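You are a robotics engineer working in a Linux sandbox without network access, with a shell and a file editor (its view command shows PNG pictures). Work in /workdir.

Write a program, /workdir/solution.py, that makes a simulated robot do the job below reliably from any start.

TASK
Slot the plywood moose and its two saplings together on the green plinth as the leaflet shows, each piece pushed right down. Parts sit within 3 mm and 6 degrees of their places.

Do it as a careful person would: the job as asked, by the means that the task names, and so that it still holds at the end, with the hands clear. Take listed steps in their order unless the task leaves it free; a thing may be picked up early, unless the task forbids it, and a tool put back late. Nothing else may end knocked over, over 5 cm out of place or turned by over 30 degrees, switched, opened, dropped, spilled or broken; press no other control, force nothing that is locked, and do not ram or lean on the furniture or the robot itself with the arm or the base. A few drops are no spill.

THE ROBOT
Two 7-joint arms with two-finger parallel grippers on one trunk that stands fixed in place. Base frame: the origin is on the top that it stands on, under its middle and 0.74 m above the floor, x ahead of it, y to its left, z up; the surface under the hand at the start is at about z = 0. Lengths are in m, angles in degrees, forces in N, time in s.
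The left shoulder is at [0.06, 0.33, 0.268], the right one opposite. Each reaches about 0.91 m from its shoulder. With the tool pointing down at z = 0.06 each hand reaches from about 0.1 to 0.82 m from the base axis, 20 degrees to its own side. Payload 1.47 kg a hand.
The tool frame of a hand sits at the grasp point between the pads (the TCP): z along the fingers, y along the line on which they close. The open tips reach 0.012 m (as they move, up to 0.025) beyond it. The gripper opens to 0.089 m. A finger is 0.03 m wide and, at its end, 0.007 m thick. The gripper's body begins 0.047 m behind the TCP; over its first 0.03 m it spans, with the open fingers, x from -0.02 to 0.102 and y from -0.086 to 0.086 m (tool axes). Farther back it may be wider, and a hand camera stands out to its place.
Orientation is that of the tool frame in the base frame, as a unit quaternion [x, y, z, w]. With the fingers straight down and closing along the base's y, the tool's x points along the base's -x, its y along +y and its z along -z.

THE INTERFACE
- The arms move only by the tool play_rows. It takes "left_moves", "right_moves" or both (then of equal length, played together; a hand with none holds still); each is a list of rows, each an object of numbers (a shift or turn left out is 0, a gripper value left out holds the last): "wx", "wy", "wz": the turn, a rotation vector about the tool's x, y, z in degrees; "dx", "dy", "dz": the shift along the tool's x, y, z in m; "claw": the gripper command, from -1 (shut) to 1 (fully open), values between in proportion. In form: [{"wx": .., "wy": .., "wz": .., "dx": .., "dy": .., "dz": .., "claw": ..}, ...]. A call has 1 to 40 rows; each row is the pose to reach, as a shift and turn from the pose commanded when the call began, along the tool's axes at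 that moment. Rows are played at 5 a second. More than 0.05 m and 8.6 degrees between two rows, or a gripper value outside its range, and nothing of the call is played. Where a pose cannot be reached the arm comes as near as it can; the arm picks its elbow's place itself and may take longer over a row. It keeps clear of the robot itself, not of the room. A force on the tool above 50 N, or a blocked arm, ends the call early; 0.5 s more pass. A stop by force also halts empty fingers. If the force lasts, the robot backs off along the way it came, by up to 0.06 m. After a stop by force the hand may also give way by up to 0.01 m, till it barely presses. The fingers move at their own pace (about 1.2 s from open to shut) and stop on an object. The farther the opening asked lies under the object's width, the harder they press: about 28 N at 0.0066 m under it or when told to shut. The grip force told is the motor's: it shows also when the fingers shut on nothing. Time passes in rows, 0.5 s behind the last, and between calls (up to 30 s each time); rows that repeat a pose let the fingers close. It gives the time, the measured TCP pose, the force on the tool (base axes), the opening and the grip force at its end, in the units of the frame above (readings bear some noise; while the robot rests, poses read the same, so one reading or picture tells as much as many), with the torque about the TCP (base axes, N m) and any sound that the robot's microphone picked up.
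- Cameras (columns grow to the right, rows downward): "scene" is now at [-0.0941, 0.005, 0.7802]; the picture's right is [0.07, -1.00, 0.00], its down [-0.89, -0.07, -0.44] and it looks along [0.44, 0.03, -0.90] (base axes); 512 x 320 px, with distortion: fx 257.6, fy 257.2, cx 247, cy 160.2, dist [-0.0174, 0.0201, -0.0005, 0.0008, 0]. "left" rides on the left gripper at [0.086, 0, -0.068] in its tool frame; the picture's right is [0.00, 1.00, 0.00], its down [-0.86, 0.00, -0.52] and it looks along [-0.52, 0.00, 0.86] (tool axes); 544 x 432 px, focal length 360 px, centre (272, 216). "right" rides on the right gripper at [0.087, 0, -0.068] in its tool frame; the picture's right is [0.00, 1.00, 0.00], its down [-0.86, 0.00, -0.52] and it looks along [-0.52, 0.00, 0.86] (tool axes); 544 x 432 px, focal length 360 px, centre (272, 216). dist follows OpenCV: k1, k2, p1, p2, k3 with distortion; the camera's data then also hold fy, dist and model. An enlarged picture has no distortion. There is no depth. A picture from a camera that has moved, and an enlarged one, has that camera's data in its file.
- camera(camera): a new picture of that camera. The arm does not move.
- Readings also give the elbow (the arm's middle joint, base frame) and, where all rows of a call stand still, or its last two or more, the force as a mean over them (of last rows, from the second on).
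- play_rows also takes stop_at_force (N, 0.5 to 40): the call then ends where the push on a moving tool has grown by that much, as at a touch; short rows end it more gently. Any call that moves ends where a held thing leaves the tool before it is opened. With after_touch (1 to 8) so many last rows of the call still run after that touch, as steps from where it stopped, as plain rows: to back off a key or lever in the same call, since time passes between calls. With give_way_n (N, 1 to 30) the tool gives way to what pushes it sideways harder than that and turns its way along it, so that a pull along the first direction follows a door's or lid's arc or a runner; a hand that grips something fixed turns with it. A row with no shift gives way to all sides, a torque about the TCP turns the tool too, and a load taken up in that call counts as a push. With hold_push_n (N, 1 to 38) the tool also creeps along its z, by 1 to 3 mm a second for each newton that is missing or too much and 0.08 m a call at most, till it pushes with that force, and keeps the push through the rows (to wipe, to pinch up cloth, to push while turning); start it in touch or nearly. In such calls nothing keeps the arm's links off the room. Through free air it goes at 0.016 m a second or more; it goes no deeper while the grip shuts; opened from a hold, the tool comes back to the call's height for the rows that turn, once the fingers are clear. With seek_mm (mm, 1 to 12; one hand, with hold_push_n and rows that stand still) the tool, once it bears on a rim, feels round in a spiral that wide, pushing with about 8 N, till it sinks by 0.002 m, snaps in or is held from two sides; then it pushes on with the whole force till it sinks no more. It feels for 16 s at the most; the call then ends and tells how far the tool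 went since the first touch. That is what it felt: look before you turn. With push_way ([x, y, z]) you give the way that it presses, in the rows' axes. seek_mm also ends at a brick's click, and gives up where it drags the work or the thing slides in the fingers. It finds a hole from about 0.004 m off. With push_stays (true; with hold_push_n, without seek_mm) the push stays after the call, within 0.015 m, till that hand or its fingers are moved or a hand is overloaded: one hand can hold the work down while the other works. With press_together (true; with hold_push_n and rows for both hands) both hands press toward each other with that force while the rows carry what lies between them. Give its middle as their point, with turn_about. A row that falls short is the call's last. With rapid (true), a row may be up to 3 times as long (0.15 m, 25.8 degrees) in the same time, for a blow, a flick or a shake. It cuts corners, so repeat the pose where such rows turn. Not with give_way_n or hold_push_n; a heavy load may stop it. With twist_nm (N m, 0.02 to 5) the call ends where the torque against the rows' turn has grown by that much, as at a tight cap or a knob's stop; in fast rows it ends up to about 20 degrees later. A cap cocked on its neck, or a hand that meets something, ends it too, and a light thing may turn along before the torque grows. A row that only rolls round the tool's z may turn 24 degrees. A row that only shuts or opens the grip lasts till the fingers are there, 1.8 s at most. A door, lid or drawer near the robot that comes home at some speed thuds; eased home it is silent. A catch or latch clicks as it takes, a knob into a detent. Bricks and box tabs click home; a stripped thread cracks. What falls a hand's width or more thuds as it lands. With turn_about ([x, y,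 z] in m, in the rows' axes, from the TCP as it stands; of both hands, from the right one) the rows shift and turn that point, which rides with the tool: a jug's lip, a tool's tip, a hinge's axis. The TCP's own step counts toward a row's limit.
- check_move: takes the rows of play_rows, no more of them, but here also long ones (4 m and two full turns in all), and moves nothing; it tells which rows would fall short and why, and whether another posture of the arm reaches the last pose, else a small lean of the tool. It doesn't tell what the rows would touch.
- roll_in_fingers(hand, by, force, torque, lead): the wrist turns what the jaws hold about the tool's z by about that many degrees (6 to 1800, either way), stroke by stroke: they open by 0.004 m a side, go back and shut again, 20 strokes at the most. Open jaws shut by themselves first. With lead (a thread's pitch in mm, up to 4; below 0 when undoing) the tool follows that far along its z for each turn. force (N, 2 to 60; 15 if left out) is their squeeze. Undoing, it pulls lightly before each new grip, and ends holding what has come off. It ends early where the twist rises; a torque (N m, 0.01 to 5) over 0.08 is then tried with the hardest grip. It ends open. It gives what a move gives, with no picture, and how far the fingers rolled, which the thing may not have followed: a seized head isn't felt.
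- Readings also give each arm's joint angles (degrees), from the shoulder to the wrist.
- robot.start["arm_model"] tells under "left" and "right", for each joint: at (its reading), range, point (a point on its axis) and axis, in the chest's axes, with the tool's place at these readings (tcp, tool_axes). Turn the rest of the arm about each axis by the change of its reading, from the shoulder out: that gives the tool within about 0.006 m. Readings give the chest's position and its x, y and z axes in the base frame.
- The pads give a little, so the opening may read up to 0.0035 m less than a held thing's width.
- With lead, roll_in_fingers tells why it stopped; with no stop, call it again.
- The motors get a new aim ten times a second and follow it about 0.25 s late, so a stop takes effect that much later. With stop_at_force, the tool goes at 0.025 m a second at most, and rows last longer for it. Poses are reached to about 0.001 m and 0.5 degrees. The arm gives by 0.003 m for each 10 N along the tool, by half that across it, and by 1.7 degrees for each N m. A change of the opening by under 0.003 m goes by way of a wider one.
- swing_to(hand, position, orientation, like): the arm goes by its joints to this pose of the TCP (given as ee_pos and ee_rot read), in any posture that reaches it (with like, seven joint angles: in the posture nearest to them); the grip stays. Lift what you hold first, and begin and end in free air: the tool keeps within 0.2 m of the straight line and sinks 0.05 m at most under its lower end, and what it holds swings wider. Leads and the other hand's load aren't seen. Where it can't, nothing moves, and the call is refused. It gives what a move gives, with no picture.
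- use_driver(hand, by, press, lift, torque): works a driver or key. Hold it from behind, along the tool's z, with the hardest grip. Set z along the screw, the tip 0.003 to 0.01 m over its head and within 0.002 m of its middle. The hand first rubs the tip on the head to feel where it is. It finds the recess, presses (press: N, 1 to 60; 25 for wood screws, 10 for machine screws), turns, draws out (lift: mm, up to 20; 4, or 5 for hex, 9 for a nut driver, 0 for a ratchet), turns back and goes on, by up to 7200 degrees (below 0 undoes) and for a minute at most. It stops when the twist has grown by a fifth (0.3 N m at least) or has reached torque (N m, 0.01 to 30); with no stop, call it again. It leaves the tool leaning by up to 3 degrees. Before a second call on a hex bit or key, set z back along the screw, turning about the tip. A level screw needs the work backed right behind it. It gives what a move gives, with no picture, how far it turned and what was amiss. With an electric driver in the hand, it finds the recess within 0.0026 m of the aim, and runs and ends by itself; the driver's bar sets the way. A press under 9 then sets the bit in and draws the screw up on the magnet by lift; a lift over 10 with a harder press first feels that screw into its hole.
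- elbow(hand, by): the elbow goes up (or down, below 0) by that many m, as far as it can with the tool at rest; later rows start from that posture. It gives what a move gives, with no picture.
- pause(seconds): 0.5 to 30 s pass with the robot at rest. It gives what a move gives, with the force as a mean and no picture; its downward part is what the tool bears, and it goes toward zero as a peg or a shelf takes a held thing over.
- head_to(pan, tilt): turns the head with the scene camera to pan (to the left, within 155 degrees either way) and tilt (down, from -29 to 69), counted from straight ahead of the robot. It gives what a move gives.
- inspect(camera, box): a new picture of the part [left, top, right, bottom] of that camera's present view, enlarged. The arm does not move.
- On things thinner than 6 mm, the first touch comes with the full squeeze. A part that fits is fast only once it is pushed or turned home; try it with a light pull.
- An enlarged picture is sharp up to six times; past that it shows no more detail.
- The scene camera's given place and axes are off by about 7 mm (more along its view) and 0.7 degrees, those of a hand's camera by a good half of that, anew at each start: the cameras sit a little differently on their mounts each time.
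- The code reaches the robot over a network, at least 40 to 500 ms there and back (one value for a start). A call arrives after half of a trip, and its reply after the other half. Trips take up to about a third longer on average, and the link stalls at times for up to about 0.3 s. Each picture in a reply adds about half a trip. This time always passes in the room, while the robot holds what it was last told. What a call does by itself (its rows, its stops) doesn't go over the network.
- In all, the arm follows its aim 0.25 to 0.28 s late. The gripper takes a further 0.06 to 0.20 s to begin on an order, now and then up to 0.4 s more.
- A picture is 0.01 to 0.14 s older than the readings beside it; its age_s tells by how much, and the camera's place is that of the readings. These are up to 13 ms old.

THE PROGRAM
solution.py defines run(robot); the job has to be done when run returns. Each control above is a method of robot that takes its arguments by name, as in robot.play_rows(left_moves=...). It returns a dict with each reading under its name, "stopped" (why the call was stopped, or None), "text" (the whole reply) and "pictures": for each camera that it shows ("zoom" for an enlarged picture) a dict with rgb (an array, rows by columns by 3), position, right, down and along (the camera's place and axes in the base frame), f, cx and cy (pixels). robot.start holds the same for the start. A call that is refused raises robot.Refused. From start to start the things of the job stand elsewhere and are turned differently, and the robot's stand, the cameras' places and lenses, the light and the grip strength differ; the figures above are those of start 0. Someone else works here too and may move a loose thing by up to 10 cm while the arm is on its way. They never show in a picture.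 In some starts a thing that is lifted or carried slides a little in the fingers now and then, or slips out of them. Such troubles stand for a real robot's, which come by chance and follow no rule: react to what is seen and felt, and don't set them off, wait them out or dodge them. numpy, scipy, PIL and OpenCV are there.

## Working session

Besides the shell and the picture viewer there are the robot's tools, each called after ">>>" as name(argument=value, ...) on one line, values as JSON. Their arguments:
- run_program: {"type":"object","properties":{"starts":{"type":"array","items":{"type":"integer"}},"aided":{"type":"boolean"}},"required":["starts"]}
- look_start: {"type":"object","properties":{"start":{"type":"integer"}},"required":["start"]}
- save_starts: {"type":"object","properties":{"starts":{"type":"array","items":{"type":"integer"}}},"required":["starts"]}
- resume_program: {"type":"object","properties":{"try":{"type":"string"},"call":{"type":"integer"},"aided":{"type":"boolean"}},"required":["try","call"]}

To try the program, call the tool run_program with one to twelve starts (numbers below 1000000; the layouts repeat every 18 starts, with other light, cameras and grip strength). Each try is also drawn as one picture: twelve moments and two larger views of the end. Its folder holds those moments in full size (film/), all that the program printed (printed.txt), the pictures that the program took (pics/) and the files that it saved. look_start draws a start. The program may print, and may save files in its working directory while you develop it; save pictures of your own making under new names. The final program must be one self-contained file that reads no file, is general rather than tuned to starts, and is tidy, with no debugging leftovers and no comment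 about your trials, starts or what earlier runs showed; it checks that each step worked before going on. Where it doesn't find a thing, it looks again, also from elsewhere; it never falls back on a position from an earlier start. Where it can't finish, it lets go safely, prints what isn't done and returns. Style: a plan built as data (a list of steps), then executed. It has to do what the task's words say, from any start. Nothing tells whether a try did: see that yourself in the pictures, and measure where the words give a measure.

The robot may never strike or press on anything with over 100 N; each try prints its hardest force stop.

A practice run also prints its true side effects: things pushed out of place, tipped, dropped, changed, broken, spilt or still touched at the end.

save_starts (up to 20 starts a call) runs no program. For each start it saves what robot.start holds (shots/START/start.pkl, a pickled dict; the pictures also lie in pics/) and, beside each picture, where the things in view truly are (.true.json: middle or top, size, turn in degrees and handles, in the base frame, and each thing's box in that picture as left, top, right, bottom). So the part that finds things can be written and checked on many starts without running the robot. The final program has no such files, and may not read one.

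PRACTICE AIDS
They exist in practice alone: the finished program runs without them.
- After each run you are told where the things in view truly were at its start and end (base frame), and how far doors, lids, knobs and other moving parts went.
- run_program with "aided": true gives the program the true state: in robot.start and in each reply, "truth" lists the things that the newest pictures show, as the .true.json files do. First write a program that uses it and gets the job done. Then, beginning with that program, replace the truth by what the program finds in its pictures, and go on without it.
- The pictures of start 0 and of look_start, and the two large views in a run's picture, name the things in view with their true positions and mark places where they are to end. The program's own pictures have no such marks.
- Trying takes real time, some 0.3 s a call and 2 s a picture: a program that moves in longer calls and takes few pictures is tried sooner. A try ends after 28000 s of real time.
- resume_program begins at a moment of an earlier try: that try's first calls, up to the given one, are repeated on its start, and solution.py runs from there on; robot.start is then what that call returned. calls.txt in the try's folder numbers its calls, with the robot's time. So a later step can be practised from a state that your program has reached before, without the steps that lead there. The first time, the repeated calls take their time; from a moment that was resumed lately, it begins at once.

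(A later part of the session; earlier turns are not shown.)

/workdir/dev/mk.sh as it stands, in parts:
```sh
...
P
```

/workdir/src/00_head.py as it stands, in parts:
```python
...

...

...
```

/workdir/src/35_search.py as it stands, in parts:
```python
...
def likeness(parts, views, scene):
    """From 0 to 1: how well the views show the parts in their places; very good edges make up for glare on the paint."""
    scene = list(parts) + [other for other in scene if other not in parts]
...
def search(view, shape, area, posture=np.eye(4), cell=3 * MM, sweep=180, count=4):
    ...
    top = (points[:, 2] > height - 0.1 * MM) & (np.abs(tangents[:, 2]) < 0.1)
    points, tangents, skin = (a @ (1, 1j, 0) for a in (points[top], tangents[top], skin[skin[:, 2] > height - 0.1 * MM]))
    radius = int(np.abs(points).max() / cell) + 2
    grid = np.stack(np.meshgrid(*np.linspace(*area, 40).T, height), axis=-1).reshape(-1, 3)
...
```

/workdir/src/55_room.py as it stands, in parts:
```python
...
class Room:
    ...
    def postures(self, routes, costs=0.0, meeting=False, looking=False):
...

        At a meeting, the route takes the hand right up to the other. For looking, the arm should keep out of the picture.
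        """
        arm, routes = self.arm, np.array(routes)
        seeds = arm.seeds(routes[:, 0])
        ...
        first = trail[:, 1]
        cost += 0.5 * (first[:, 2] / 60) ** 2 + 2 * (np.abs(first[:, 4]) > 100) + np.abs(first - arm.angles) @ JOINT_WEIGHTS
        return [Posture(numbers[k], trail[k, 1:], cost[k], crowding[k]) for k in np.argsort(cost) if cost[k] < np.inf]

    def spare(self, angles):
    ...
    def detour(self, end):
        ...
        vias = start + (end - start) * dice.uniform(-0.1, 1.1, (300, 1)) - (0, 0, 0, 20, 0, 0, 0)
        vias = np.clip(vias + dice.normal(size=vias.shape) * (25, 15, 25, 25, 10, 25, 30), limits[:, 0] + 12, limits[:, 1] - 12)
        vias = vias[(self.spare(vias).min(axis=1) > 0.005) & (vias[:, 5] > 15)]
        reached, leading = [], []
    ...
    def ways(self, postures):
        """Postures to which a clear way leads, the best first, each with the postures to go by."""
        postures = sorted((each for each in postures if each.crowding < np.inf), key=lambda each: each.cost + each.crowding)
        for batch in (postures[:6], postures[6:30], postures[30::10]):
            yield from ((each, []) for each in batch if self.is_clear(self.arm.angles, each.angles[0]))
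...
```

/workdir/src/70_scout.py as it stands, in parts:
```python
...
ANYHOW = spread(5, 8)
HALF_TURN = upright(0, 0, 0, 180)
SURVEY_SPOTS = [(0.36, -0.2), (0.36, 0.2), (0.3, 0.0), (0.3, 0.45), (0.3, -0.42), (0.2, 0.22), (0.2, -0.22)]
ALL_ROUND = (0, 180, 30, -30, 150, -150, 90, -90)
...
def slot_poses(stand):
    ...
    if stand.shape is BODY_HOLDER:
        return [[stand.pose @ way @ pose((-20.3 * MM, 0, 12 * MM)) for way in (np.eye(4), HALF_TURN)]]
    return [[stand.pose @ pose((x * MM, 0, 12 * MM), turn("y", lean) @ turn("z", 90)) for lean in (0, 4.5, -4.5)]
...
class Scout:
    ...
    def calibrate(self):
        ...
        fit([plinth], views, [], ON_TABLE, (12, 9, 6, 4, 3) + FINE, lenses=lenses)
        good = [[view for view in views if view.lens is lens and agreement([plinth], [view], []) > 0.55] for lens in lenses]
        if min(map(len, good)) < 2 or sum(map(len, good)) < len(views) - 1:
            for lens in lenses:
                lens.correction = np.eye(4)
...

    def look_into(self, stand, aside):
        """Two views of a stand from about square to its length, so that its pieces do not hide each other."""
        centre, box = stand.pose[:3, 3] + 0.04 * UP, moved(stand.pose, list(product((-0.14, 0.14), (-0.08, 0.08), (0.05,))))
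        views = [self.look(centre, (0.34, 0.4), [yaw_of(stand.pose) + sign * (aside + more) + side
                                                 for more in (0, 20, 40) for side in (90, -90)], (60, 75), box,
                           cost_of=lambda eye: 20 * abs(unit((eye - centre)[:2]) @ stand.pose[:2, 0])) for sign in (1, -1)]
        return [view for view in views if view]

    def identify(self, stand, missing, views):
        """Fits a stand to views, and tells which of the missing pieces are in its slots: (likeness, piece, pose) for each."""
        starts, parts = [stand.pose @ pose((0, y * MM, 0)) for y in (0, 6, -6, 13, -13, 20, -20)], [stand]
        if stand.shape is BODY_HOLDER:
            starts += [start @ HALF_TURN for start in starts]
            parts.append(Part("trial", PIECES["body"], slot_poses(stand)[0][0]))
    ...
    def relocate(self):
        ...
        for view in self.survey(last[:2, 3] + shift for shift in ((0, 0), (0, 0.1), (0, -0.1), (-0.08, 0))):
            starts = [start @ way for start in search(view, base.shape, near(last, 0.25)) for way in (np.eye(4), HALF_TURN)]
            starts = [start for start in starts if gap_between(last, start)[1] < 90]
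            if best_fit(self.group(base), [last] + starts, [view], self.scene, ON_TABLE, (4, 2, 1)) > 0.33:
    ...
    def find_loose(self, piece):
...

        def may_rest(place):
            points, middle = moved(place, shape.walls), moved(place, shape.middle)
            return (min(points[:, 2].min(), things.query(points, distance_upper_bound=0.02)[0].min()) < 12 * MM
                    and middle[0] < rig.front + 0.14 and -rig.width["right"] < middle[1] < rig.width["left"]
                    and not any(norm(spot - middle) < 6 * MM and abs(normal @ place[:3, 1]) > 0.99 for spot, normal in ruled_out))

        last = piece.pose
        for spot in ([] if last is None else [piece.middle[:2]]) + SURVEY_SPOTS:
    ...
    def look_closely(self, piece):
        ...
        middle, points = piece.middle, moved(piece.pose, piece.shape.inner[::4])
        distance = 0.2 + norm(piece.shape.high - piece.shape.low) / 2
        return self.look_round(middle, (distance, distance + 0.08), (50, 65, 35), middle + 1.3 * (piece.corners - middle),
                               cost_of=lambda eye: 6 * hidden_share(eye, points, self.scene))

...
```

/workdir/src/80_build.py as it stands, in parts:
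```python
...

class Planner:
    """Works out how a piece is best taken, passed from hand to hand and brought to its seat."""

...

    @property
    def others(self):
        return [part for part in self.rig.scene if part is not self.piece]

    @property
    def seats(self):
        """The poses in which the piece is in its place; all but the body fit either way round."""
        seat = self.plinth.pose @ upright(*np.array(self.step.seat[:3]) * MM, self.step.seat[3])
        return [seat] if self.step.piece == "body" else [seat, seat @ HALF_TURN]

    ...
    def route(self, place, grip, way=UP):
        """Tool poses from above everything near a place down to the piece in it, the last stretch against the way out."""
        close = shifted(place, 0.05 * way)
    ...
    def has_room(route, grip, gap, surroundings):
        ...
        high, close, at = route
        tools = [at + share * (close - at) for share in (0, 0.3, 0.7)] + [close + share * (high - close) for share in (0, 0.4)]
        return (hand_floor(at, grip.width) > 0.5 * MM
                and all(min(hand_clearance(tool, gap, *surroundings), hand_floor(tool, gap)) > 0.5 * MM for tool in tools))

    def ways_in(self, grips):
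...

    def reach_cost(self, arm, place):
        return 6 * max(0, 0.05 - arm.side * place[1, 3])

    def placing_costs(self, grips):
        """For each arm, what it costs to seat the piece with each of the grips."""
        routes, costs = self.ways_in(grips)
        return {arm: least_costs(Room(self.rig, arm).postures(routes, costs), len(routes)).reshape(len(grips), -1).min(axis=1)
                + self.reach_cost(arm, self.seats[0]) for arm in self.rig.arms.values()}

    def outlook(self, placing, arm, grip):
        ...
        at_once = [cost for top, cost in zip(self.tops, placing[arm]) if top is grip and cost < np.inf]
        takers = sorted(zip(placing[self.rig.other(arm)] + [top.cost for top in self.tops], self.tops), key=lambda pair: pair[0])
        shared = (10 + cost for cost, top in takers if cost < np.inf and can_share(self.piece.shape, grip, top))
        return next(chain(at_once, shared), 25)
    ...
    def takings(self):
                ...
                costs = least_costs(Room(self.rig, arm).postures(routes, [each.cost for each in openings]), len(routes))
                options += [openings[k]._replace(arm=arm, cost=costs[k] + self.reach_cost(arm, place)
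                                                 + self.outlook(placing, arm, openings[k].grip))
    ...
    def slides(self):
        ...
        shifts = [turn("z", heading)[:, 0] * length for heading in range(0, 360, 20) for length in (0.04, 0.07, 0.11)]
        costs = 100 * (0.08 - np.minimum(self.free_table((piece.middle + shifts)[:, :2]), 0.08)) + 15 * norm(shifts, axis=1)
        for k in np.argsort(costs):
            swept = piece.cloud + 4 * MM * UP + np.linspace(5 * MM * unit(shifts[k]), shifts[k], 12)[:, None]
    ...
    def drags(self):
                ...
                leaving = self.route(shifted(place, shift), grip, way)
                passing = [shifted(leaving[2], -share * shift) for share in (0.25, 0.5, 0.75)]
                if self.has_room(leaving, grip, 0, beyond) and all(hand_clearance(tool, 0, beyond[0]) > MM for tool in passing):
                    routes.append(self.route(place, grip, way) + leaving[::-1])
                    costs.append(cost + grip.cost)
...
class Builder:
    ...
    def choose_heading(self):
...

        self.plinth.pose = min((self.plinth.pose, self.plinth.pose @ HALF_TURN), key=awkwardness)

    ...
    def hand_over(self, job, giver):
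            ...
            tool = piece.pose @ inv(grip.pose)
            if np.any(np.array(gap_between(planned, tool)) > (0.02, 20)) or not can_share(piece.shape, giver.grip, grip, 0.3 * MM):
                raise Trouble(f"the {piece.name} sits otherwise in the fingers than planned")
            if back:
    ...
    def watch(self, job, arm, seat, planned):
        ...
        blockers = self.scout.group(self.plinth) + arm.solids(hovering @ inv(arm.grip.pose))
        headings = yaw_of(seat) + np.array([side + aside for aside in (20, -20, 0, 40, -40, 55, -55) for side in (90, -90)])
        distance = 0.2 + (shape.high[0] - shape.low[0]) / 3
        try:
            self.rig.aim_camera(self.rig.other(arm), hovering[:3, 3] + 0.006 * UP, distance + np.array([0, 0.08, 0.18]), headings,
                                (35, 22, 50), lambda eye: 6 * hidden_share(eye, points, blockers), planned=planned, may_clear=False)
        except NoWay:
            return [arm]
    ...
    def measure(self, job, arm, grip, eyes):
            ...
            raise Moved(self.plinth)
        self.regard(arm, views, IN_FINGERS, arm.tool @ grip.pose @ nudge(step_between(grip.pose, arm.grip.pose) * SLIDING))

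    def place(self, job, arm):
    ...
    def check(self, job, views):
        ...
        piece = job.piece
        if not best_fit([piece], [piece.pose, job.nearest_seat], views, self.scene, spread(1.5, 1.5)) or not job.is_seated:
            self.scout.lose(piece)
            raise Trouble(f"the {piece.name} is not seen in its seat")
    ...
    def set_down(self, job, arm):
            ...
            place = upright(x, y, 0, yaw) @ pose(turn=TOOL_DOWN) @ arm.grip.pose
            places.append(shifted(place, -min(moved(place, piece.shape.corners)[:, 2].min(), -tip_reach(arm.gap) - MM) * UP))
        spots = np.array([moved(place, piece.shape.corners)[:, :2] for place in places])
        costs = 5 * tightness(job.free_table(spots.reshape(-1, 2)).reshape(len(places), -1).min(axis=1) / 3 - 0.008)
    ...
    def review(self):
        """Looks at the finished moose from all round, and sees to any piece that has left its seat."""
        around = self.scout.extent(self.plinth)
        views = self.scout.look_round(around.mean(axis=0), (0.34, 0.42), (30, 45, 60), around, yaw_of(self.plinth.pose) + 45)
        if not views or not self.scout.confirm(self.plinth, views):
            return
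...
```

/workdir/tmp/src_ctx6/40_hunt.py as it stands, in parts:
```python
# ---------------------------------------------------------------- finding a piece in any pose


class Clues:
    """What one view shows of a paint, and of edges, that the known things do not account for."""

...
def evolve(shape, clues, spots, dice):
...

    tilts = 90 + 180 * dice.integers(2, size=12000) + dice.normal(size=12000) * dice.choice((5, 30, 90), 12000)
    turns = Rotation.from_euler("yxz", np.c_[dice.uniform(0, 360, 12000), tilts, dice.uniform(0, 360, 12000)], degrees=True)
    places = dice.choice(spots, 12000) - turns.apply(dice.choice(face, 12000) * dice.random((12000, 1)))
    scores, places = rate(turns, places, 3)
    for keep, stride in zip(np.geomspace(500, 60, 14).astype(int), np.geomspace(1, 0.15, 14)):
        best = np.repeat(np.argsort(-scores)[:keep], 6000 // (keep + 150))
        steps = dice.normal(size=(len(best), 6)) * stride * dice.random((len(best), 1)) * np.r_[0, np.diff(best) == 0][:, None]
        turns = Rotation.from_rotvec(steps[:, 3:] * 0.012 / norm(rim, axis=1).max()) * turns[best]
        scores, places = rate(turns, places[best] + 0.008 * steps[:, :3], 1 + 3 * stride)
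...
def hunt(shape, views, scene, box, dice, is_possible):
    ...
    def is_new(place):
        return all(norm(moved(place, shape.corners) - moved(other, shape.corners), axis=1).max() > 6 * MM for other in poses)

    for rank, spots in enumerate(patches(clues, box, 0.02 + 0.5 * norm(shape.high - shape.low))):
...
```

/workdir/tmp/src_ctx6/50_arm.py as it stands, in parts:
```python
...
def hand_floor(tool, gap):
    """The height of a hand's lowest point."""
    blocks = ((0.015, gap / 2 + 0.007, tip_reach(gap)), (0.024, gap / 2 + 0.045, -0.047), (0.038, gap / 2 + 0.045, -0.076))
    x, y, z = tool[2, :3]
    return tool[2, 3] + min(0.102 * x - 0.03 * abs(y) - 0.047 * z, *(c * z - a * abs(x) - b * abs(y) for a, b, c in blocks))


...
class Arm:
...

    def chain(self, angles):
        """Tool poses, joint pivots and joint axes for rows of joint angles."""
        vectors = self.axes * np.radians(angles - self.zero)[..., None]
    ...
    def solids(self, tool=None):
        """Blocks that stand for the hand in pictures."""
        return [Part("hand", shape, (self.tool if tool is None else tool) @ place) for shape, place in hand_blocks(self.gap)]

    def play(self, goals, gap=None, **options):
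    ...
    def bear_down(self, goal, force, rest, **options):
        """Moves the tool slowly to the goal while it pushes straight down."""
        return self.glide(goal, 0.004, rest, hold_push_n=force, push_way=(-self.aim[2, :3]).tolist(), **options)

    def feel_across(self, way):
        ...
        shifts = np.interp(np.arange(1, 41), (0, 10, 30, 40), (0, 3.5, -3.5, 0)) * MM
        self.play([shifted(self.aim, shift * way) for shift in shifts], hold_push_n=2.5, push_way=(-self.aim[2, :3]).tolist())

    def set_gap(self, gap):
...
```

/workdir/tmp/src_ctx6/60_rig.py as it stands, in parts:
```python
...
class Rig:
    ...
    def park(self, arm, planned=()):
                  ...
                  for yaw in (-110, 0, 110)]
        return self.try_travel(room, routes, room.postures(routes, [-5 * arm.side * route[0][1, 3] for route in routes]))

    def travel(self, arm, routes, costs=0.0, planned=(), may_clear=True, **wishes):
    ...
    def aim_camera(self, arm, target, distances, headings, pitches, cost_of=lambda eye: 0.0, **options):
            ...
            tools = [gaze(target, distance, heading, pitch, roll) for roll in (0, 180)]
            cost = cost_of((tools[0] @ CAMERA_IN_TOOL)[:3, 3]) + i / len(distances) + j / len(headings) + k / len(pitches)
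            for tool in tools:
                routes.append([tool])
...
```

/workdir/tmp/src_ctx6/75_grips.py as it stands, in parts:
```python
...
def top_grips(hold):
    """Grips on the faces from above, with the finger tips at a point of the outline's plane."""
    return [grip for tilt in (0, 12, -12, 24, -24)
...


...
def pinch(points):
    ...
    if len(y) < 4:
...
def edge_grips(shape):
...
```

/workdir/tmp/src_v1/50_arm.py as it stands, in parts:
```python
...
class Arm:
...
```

```bash
cd /workdir; python3 - <<'P'
def sub(p,a,b):
    p='src/'+p; s=open(p).read(); assert s.count(a)==1,(p,a); open(p,'w').write(s.replace(a,b))
f='35_search.py'
sub(f,'"""From 0 to 1: how well the views show the parts in their places; very good edges make up for glare on the paint."""','"""From 0 to 1: how well the views show the parts in their places; very good edges make up for glare."""')
sub(f,"""    points, tangents, skin = (a @ (1, 1j, 0) for a in (points[top], tangents[top], skin[skin[:, 2] > height - 0.1 * MM]))
""","""    skin = skin[skin[:, 2] > height - 0.1 * MM]
    points, tangents, skin = (vectors @ (1, 1j, 0) for vectors in (points[top], tangents[top], skin))
""")
f='40_hunt.py'
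sub(f,"""# ---------------------------------------------------------------- finding a piece in any pose

""","""# ---------------------------------------------------------------- finding a piece in any pose

GUESSES = 12000

""")
sub(f,"""    tilts = 90 + 180 * dice.integers(2, size=12000) + dice.normal(size=12000) * dice.choice((5, 30, 90), 12000)
    turns = Rotation.from_euler("yxz", np.c_[dice.uniform(0, 360, 12000), tilts, dice.uniform(0, 360, 12000)], degrees=True)
    places = dice.choice(spots, 12000) - turns.apply(dice.choice(face, 12000) * dice.random((12000, 1)))
""","""    tilts = 90 + 180 * dice.integers(2, size=GUESSES) + dice.normal(size=GUESSES) * dice.choice((5, 30, 90), GUESSES)
    spins, headings = dice.uniform(0, 360, (2, GUESSES))
    turns = Rotation.from_euler("yxz", np.c_[spins, tilts, headings], degrees=True)
    places = dice.choice(spots, GUESSES) - turns.apply(dice.choice(face, GUESSES) * dice.random((GUESSES, 1)))
""")
sub(f,"""        steps = dice.normal(size=(len(best), 6)) * stride * dice.random((len(best), 1)) * np.r_[0, np.diff(best) == 0][:, None]
""","""        is_copy = np.r_[0, np.diff(best) == 0][:, None]
        steps = dice.normal(size=(len(best), 6)) * stride * dice.random((len(best), 1)) * is_copy
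""")
sub(f,"""        return all(norm(moved(place, shape.corners) - moved(other, shape.corners), axis=1).max() > 6 * MM for other in poses)
""","""        corners = moved(place, shape.corners)
        return all(norm(corners - moved(other, shape.corners), axis=1).max() > 6 * MM for other in poses)
""")
f='50_arm.py'
sub(f,"""    blocks = ((0.015, gap / 2 + 0.007, tip_reach(gap)), (0.024, gap / 2 + 0.045, -0.047), (0.038, gap / 2 + 0.045, -0.076))
    x, y, z = tool[2, :3]
    return tool[2, 3] + min(0.102 * x - 0.03 * abs(y) - 0.047 * z, *(c * z - a * abs(x) - b * abs(y) for a, b, c in blocks))
""","""    blocks = ((0.015, 0.007, tip_reach(gap)), (0.024, 0.045, -0.047), (0.038, 0.045, -0.076))
    x, y, z = tool[2, :3]
    corners = [ahead * z - wide * abs(x) - (gap / 2 + thick) * abs(y) for wide, thick, ahead in blocks]
    return tool[2, 3] + min(0.102 * x - 0.03 * abs(y) - 0.047 * z, *corners)
""")
sub(f,"""        return [Part("hand", shape, (self.tool if tool is None else tool) @ place) for shape, place in hand_blocks(self.gap)]
""","""        tool = self.tool if tool is None else tool
        return [Part("hand", shape, tool @ place) for shape, place in hand_blocks(self.gap)]
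""")
sub(f,"""        self.play([shifted(self.aim, shift * way) for shift in shifts], hold_push_n=2.5, push_way=(-self.aim[2, :3]).tolist())
""","""        self.play([shifted(self.aim, shift * way) for shift in shifts], hold_push_n=2.5, push_way=self.downward)
""")
sub(f,"hold_push_n=force, push_way=(-self.aim[2, :3]).tolist(), **options)","hold_push_n=force, push_way=self.downward, **options)")
sub(f,"""    def chain(self, angles):
""","""    @property
    def downward(self):
        \"\"\"Straight down, in the axes that rows are given in.\"\"\"
        return (-self.aim[2, :3]).tolist()

    def chain(self, angles):
""")
f='55_room.py'
sub(f,"""        At a meeting, the route takes the hand right up to the other. For looking, the arm should keep out of the picture.
""","""        At a meeting, the route takes the hand right up to the other.
        For looking, the arm should keep out of the picture, and need not fold back over itself.
""")
sub(f,"""        cost += 0.5 * (first[:, 2] / 60) ** 2 + 2 * (np.abs(first[:, 4]) > 100) + np.abs(first - arm.angles) @ JOINT_WEIGHTS
""","""        cost += 0.5 * (first[:, 2] / 60) ** 2 + 2 * (np.abs(first[:, 4]) > 100)
        cost += np.abs(first - arm.angles) @ JOINT_WEIGHTS
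""")
sub(f,"""        vias = np.clip(vias + dice.normal(size=vias.shape) * (25, 15, 25, 25, 10, 25, 30), limits[:, 0] + 12, limits[:, 1] - 12)
""","""        vias += dice.normal(size=vias.shape) * (25, 15, 25, 25, 10, 25, 30)
        vias = np.clip(vias, limits[:, 0] + 12, limits[:, 1] - 12)
""")
sub(f,"""        postures = sorted((each for each in postures if each.crowding < np.inf), key=lambda each: each.cost + each.crowding)
""","""        postures = [each for each in postures if each.crowding < np.inf]
        postures.sort(key=lambda each: each.cost + each.crowding)
""")
f='60_rig.py'
sub(f,"""        return self.try_travel(room, routes, room.postures(routes, [-5 * arm.side * route[0][1, 3] for route in routes]))
""","""        costs = [-5 * arm.side * route[0][1, 3] for route in routes]
        return self.try_travel(room, routes, room.postures(routes, costs))
""")
sub(f,"""            cost = cost_of((tools[0] @ CAMERA_IN_TOOL)[:3, 3]) + i / len(distances) + j / len(headings) + k / len(pitches)
""","""            rank = i / len(distances) + j / len(headings) + k / len(pitches)
            cost = rank + cost_of((tools[0] @ CAMERA_IN_TOOL)[:3, 3])
""")
f='70_scout.py'
sub(f,"""        good = [[view for view in views if view.lens is lens and agreement([plinth], [view], []) > 0.55] for lens in lenses]
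""","""        good = [[view for view in views if view.lens is lens and agreement([plinth], [view], []) > 0.55]
                for lens in lenses]
""")
s=open('src/'+f).read(); a=s.index('    def look_into'); b=s.index('    def identify')
sub(f,s[a:b],'''    def look_into(self, stand, aside):
        """Two views of a stand from about square to its length, so that its pieces do not hide each other."""
        def slant(eye):
            return 20 * abs(unit((eye - centre)[:2]) @ stand.pose[:2, 0])

        centre, views = stand.pose[:3, 3] + 0.04 * UP, []
        box = moved(stand.pose, list(product((-0.14, 0.14), (-0.08, 0.08), (0.05,))))
        for sign in (1, -1):
            headings = [yaw_of(stand.pose) + side + sign * (aside + more) for more in (0, 20, 40) for side in (90, -90)]
            views.append(self.look(centre, (0.34, 0.4), headings, (60, 75), box, cost_of=slant))
        return [view for view in views if view]

''')
sub(f,'"""Fits a stand to views, and tells which of the missing pieces are in its slots: (likeness, piece, pose) for each."""','"""Fits a stand to views, and gives (likeness, piece, pose) for each missing piece that is in its slots."""')
sub(f,"""            starts = [start @ way for start in search(view, base.shape, near(last, 0.25)) for way in (np.eye(4), HALF_TURN)]
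""","""            starts = [start @ way for start in search(view, base.shape, near(last, 0.25)) for way in EITHER_WAY]
""")
sub(f,"""HALF_TURN = upright(0, 0, 0, 180)
""","""EITHER_WAY = (np.eye(4), upright(0, 0, 0, 180))
""")
sub(f,"for way in (np.eye(4), HALF_TURN)]]","for way in EITHER_WAY]]")
sub(f,"starts += [start @ HALF_TURN for start in starts]","starts = [start @ way for way in EITHER_WAY for start in starts]")
sub(f,"""        def may_rest(place):
""","""        def may_rest(place):
""")
sub(f,"""                    and not any(norm(spot - middle) < 6 * MM and abs(normal @ place[:3, 1]) > 0.99 for spot, normal in ruled_out))
""","""                    and not any(norm(spot - middle) < 6 * MM and abs(normal @ place[:3, 1]) > 0.99
                                for spot, normal in ruled_out))
""")
sub(f,"""        distance = 0.2 + norm(piece.shape.high - piece.shape.low) / 2
        return self.look_round(middle, (distance, distance + 0.08), (50, 65, 35), middle + 1.3 * (piece.corners - middle),
""","""        distance, around = 0.2 + norm(piece.shape.high - piece.shape.low) / 2, middle + 1.3 * (piece.corners - middle)
        return self.look_round(middle, (distance, distance + 0.08), (50, 65, 35), around,
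""")
f='75_grips.py'
sub(f,"for way in (np.eye(4), HALF_TURN)]","for way in EITHER_WAY]")
sub(f,"""    return [grip for tilt in (0, 12, -12, 24, -24)
            for grip in grips_at(pose((hold[0] * MM, 0, hold[1] * MM), turn("y", tilt) @ TOOL_DOWN), PLY * MM, abs(tilt) / 10, True)]
""","""    spot = np.array([hold[0], 0, hold[1]]) * MM
    return [grip for tilt in (0, 12, -12, 24, -24)
            for grip in grips_at(pose(spot, turn("y", tilt) @ TOOL_DOWN), PLY * MM, abs(tilt) / 10, on_top=True)]
""")
sub(f,'"""Grips across the edges that come at either face, straight or aslant; the shallow ones suit a piece on the table."""','"""Grips across the edges that come at either face, straight or aslant; shallow ones suit a lying piece."""')
sub(f,'"""Whether a hand can come to a piece with one grip while the other hand has it in another, and that one then leave."""','"""Whether one hand can come and grip a piece that the other holds, and that one can then leave."""')
sub(f,'"""Poses of a piece in mid-air at which the giver comes from its side and the taker from the other, both from above."""','"""Poses of a piece in mid-air at which giver and taker come from above, each from its own side."""')
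sub(f,"""    return [pose((x, 0, z), turn("z", yaw) @ turn("y", lean) @ turn("x", tip)) @ squared
            for (x, z), yaw, lean, tip in product(((0.3, 0.32), (0.24, 0.27)), (0, 30, -30), (0, -30, 30), (0, 25, -25))]
""","""    spots = ((0.3, 0, 0.32), (0.24, 0, 0.27))
    return [pose(spot, turn("z", yaw) @ turn("y", lean) @ turn("x", tip)) @ squared
            for spot, yaw, lean, tip in product(spots, (0, 30, -30), (0, -30, 30), (0, 25, -25))]
""")
sub(f,"""    x, y, z = points[(np.abs""","""    x, y, _ = points[(np.abs""")
f='80_build.py'
sub(f,"return [seat] if self.step.piece == \"body\" else [seat, seat @ HALF_TURN]","return [seat] if self.step.piece == \"body\" else [seat @ way for way in EITHER_WAY]")
sub(f,"self.plinth.pose = min((self.plinth.pose, self.plinth.pose @ HALF_TURN), key=awkwardness)","self.plinth.pose = min([self.plinth.pose @ way for way in EITHER_WAY], key=awkwardness)")
sub(f,'"""Tool poses from above everything near a place down to the piece in it, the last stretch against the way out."""','"""Tool poses from above everything near a place down to the piece in it, ending against the way out."""')
sub(f,"""        tools = [at + share * (close - at) for share in (0, 0.3, 0.7)] + [close + share * (high - close) for share in (0, 0.4)]
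        return (hand_floor(at, grip.width) > 0.5 * MM
                and all(min(hand_clearance(tool, gap, *surroundings), hand_floor(tool, gap)) > 0.5 * MM for tool in tools))
""","""        tools = [at + share * (close - at) for share in (0, 0.3, 0.7, 1)] + [close + 0.4 * (high - close)]
        clearances = (min(hand_clearance(tool, gap, *surroundings), hand_floor(tool, gap)) for tool in tools)
        return hand_floor(at, grip.width) > 0.5 * MM and all(clearance > 0.5 * MM for clearance in clearances)
""")
sub(f,"""    def reach_cost(self, arm, place):
        return 6 * max(0, 0.05 - arm.side * place[1, 3])

""","")
sub(f,"""class Planner:
""","""def reach_cost(arm, place):
    \"\"\"What it costs an arm to work on the other one's side.\"\"\"
    return 6 * max(0, 0.05 - arm.side * place[1, 3])


class Planner:
""")
sub(f,"""        routes, costs = self.ways_in(grips)
        return {arm: least_costs(Room(self.rig, arm).postures(routes, costs), len(routes)).reshape(len(grips), -1).min(axis=1)
                + self.reach_cost(arm, self.seats[0]) for arm in self.rig.arms.values()}
""","""        (routes, costs), placing = self.ways_in(grips), {}
        for arm in self.rig.arms.values():
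            by_route = least_costs(Room(self.rig, arm).postures(routes, costs), len(routes))
            placing[arm] = by_route.reshape(len(grips), -1).min(axis=1) + reach_cost(arm, self.seats[0])
        return placing
""")
sub(f,"cost=costs[k] + self.reach_cost(arm, place)","cost=costs[k] + reach_cost(arm, place)")
sub(f,"""        takers = sorted(zip(placing[self.rig.other(arm)] + [top.cost for top in self.tops], self.tops), key=lambda pair: pair[0])
""","""        taking = placing[self.rig.other(arm)] + [top.cost for top in self.tops]
        takers = sorted(zip(taking, self.tops), key=lambda pair: pair[0])
""")
sub(f,"""        costs = 100 * (0.08 - np.minimum(self.free_table((piece.middle + shifts)[:, :2]), 0.08)) + 15 * norm(shifts, axis=1)
""","""        free = self.free_table((piece.middle + shifts)[:, :2])
        costs = 100 * np.maximum(0.08 - free, 0) + 15 * norm(shifts, axis=1)
""")
sub(f,"""                passing = [shifted(leaving[2], -share * shift) for share in (0.25, 0.5, 0.75)]
                if self.has_room(leaving, grip, 0, beyond) and all(hand_clearance(tool, 0, beyond[0]) > MM for tool in passing):
""","""                passing = (hand_clearance(shifted(leaving[2], -k / 4 * shift), 0, beyond[0]) for k in (1, 2, 3))
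                if self.has_room(leaving, grip, 0, beyond) and all(clearance > MM for clearance in passing):
""")
sub(f,"""            if np.any(np.array(gap_between(planned, tool)) > (0.02, 20)) or not can_share(piece.shape, giver.grip, grip, 0.3 * MM):
""","""            distance, degrees = gap_between(planned, tool)
            if distance > 0.02 or degrees > 20 or not can_share(piece.shape, giver.grip, grip, 0.3 * MM):
""")
sub(f,"""        headings = yaw_of(seat) + np.array([side + aside for aside in (20, -20, 0, 40, -40, 55, -55) for side in (90, -90)])
        distance = 0.2 + (shape.high[0] - shape.low[0]) / 3
        try:
            self.rig.aim_camera(self.rig.other(arm), hovering[:3, 3] + 0.006 * UP, distance + np.array([0, 0.08, 0.18]), headings,
                                (35, 22, 50), lambda eye: 6 * hidden_share(eye, points, blockers), planned=planned, may_clear=False)
""","""        headings = [yaw_of(seat) + side + aside for aside in (20, -20, 0, 40, -40, 55, -55) for side in (90, -90)]
        distances = (shape.high[0] - shape.low[0]) / 3 + np.array([0.2, 0.28, 0.38])
        try:
            self.rig.aim_camera(self.rig.other(arm), hovering[:3, 3] + 0.006 * UP, distances, headings, (35, 22, 50),
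                                lambda eye: 6 * hidden_share(eye, points, blockers), planned=planned, may_clear=False)
""")
sub(f,"""        self.regard(arm, views, IN_FINGERS, arm.tool @ grip.pose @ nudge(step_between(grip.pose, arm.grip.pose) * SLIDING))
""","""        slide = nudge(step_between(grip.pose, arm.grip.pose) * SLIDING)
        self.regard(arm, views, IN_FINGERS, arm.tool @ grip.pose @ slide)
""")
sub(f,"""        if not best_fit([piece], [piece.pose, job.nearest_seat], views, self.scene, spread(1.5, 1.5)) or not job.is_seated:
""","""        is_seen = best_fit([piece], [piece.pose, job.nearest_seat], views, self.scene, spread(1.5, 1.5))
        if not (is_seen and job.is_seated):
""")
sub(f,"""            places.append(shifted(place, -min(moved(place, piece.shape.corners)[:, 2].min(), -tip_reach(arm.gap) - MM) * UP))
""","""            lowest = min(moved(place, piece.shape.corners)[:, 2].min(), -tip_reach(arm.gap) - MM)
            places.append(shifted(place, -lowest * UP))
""")
sub(f,"""        around = self.scout.extent(self.plinth)
        views = self.scout.look_round(around.mean(axis=0), (0.34, 0.42), (30, 45, 60), around, yaw_of(self.plinth.pose) + 45)
""","""        around, first = self.scout.extent(self.plinth), yaw_of(self.plinth.pose) + 45
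        views = self.scout.look_round(around.mean(axis=0), (0.34, 0.42), (30, 45, 60), around, first)
""")
P
grep -n HALF_TURN src/*.py dev/*.py; awk 'length>120 {print FILENAME":"FNR": "$0}' src/*.py; dev/mk.sh; python3 dev/smoke.py 2;  sed -n '/def spot_stands/,/def widen_room/p' src/70_scout.py
```

```text
dev/dropsim.py:42:    b=setup(s); b.plinth.pose=b.plinth.pose@(HALF_TURN if flip else np.eye(4))
All pieces are in place.
331 calls []
    def spot_stands(self, view):
        for name, shape in (("rack", RACK), ("holder", BODY_HOLDER)):
            wanted = [piece for piece in self.pieces if (piece.name == "body") == (shape is BODY_HOLDER)]
            for start in search(view, shape, TABLE) if not all(piece.support for piece in wanted) else []:
                stand, missing = Part(name, shape, start), [piece for piece in wanted if not piece.support]
                taken = any(norm(start[:2, 3] - known.pose[:2, 3]) < 0.085 for known in [self.plinth] + self.stands)
                if missing and not taken and best_fit([stand], [start], [view], self.scene, ON_TABLE, (4, 2, 1), 0.2):
                    self.examine(stand, missing)

    def examine(self, stand, missing):
        """Takes close looks at a stand, and adds it to the scene if it holds missing pieces."""
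        found = []
        for aside in (15, 22):
            views = self.look_into(stand, aside)
            for start in search(views[0], stand.shape, near(stand.pose, 0.12), count=3) + [stand.pose] if views else []:
                trial = Part(stand.name, stand.shape, start)
                if len(found) < len(slot_poses(stand)):
                    contents = self.identify(trial, missing, views)
                    if sum(score for score, _, _ in contents) > sum(score for score, _, _ in found):
                        found, stand.pose = contents, trial.pose
            if not found:
                return
            self.widen_room(stand)
            if len(found) == len(slot_poses(stand)):
                break
        for _, piece, place in found:
            piece.pose, piece.support = place, stand
        self.stands.append(stand)
        self.scene.extend(self.group(stand))

    def look_into(self, stand, aside):
        """Two views of a stand from about square to its length, so that its pieces do not hide each other."""
        def slant(eye):
            return 20 * abs(unit((eye - centre)[:2]) @ stand.pose[:2, 0])

        centre, views = stand.pose[:3, 3] + 0.04 * UP, []
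        box = moved(stand.pose, list(product((-0.14, 0.14), (-0.08, 0.08), (0.05,))))
        for sign in (1, -1):
            headings = [yaw_of(stand.pose) + side + sign * (aside + more) for more in (0, 20, 40) for side in (90, -90)]
            views.append(self.look(centre, (0.34, 0.4), headings, (60, 75), box, cost_of=slant))
        return [view for view in views if view]

    def identify(self, stand, missing, views):
        """Fits a stand to views, and gives (likeness, piece, pose) for each missing piece that is in its slots."""
        starts, parts = [stand.pose @ pose((0, y * MM, 0)) for y in (0, 6, -6, 13, -13, 20, -20)], [stand]
        if stand.shape is BODY_HOLDER:
            starts = [start @ way for way in EITHER_WAY for start in starts]
            parts.append(Part("trial", PIECES["body"], slot_poses(stand)[0][0]))
        if not best_fit(parts, starts, views, self.scene, ON_TABLE, floor=0.15):
            return []
        track(parts, stand.pose, views, self.scene, ON_TABLE)
        slots, trials = slot_poses(stand), {}
        for (k, ways), shape in product(enumerate(slots), {piece.shape for piece in missing}):
            trial, scene = Part("trial", shape, ways[0]), self.scene + [stand]
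            trials[k, shape] = best_fit([trial], ways, views, scene, IN_SLOT, (2, 1)), trial.pose
        scores = np.array([[trials[k, piece.shape][0] for piece in missing] for k in range(len(slots))])
        return [(scores[k, n], missing[n], trials[k, missing[n].shape][1])
                for k, n in zip(*linear_sum_assignment(-scores)) if scores[k, n] > 0]

    def widen_room(self, base):
```

```bash
cd /workdir; echo "HALF_TURN=EITHER_WAY[1]" >> dev/devlib.py; export OMP_NUM_THREADS=1; (python3 dev/dry.py 0 2 4 6 8 10 12 14 16 > tmp/h0.txt 2>&1 & python3 dev/dry.py 1 3 5 7 9 11 13 15 17 > tmp/h1.txt 2>&1; wait); cat tmp/h0.txt tmp/h1.txt; head -30 dev/evland.py; head -30 dev/evfind.py
```

```text
0 r4 r5 l4 l3 l4 l5 l3 l3 r4 r3 r3 11s [] blindwatch []
2 r4 r3 l4 l3 l4 l3 l5 l5 l4 l4 l5 11s [] blindwatch []
4 r3 r4 l4 l4 r4 r4 r4 r4 r4 r3 r3 10s [] blindwatch []
6 r3 r3 l4 l3 l4 l3 l4 l5 l4 l4 l5 10s [] blindwatch []
8 r4 r3 l4 l3 l4 l3 l4 l3 r4 r3 r3 10s [] blindwatch []
10 r4 r3 l4 l3 l4 l4 l5 l5 r5 r3 r3 10s [] blindwatch []
12 r4 r3 l4 l3 l4 l6 l4 l4 r4 r3 r3 10s [] blindwatch []
14 r5 r4 l4 l3 l4 l4 l4 l4 r4 r3 r3 9s [] blindwatch []
16 r4 r3 l4 l3 r4 l4 l5 l5 r5 r6 r3 9s [] blindwatch []
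1 r3 r3 l4 l3 l4 l3 l3 l3 r4 r3 r3 14s [] blindwatch []
3 r4 r5 l4 l3 l4 l4 l3 l4 r4 r3 r4 9s [] blindwatch []
5 l4 r5 l4 l3 l4 l3 r4 r4 r3 r3 r3 10s [] blindwatch []
7 l4 l4 l3 l3 l4 l3 l4 l4 l4 l4 l4 10s [] blindwatch []
9 r5 r4 r4 r4 r3 r4 r4 r4 r3 r3 r4 10s [] blindwatch []
11 l7 l4 l4 l3 l4 l3 l4 l4 l4 l4 l4 11s [] blindwatch []
13 r4 r5 l4 l3 r4 l4 l3 r4 r3 r3 r4 10s [] blindwatch []
15 r3 r4 l4 l3 l4 l3 l4 l4 r4 r3 r3 9s [] blindwatch []
17 r3 r3 l4 l3 l4 l3 l5 l4 r5 r5 r5 9s [] blindwatch []
import sys; sys.path.insert(0,'/workdir/dev')
from dropsim import *
blind()
def gd(g): return f'w{g.width*1000:.0f} c{g.cost:.1f} top={int(g.on_top)}'
cases=pickle.load(open('/workdir/tmp/landings.pkl','rb')); half=int(sys.argv[1]); only=list(map(int,sys.argv[2:]))
from layouts import layout
for q,n in enumerate(only or range(len(cases))):
    if q%2!=half: continue
    s,k,flip,kind,E=cases[n]
    b=stage(s,k,flip); job=b.jobs[k]; p=job.piece; p.pose,p.support=E,None; t=time.time(); settle(p)
    out=f'{n} {s} {p.name} {kind} {p.middle.round(2)} tilt{np.degrees(np.arccos(min(1,abs(E[2,1])))):.0f} '
    for rep in range(4):
        opts=job.takings()
        if opts: out+=f'{opts[0].cost:.1f} {opts[0].arm.name} '+gd(opts[0].grip); break
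        old=p.middle
        try: b.drag(job)
        except Trouble as e: out+=f'NONE slides={len(list(job.slides()))} routes={len(job.drags()[0])}'; break
        p.pose=land(b,p,shifted(p.pose,0.002*UP),np.zeros(6),layout(s)[0]['leaflet']); settle(p); b.scene.append(p); out+=f'DRAG{((p.middle-old)*100).round()[:2]} '
    else: out+='NONE'
    print(out,f'{time.time()-t:.0f}s',b.rig.robot.log[:1] or '',flush=True)
# replays every recorded search (far and close) with the present code
import sys,time,re; sys.path.insert(0,'/workdir/dev')
from setup import *
half=int(sys.argv[1]); k=0
def V(run,ns):
    vs=[load(f'{run}/v{int(n):03d}.pkl') for n in ns]
    for v in vs: v.lens.cast=v.d['cast']
    return vs
def attempt(run,name,truth,far,close,seed=1):
    out=[]; p=Part(name,PIECES[name],None); b=Builder(Mock(0)); b.rig.dice=np.random.default_rng(seed)
    for j,ns in enumerate((far,close)):
        vs=V(run,ns); sc=scene_of(vs[0]); b.scene[:]=sc; t=time.time()
        things=cKDTree(np.vstack([q.cloud for q in sc])); ro=[q.middle for q in sc]
        def ok(pl):
            pts=moved(pl,p.shape.walls); return min(pts[:,2].min(),things.query(pts)[0].min())<.012 and norm(ro-moved(pl,p.shape.middle),axis=1).min()>.006
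        c=vs[0].camera; tgt=c[:3,3]+c[:3,2]*(0.04-c[2,3])/c[2,2]
        box=np.c_[tgt[:2]+np.array([[-.3],[.3]]),(0.003,.22)] if j==0 else truth+np.array([[-.06],[.06]])
        r=b.scout.spot_piece(p,vs,box,(0.17,0.42)[j],ok)
        out.append(f'{likeness([p],vs,sc):.2f} d={norm(p.middle-truth)*1000:.0f} {time.time()-t:.0f}s' if r else 'NONE')
    print(run[-10:],name,truth,out,flush=True)
for seed in range(half,6,2): attempt('/workdir/runs/019_start17','body',np.array([.247,.018,.059]),(75,76,77,78),(95,96,97,98),seed)
for run in sorted(glob.glob('/workdir/runs/01[789]_*')+glob.glob('/workdir/runs/02*_*')):
    if sys.argv[2:] and not any(a in run for a in sys.argv[2:]) or not os.path.exists(run+'/log.txt'): continue
    txt=open(run+'/log.txt').read()
    for m in re.finditer(r'FIND ([a-z ]+) \d+\n((?:  .*\n)*?)  found \[([^\]]*)\]',txt):
        name=m.group(1); truth=np.array(m.group(3).split(),float); fits=list(dict.fromkeys(re.findall(r'fit [a-z ]+ 1 v \[([^\]]*)\]',m.group(2))))
        if len(fits)!=2: continue
        k+=1
        if k%2==half: attempt(run,name,truth,fits[0].split(','),fits[1].split(','))
```

```bash
cd /workdir; dev/mk.sh; cp solution.py tmp/final_a.py; grep -nE 'pickle|open\(|note\(|truth|import os' solution.py; wc -l solution.py; python3 -c "
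print([(n,n%18) for n in (31043,42015,53008,64013,75015,86016)])"
```

```text
2006 solution.py
[(31043, 11), (42015, 3), (53008, 16), (64013, 5), (75015, 9), (86016, 12)]
```

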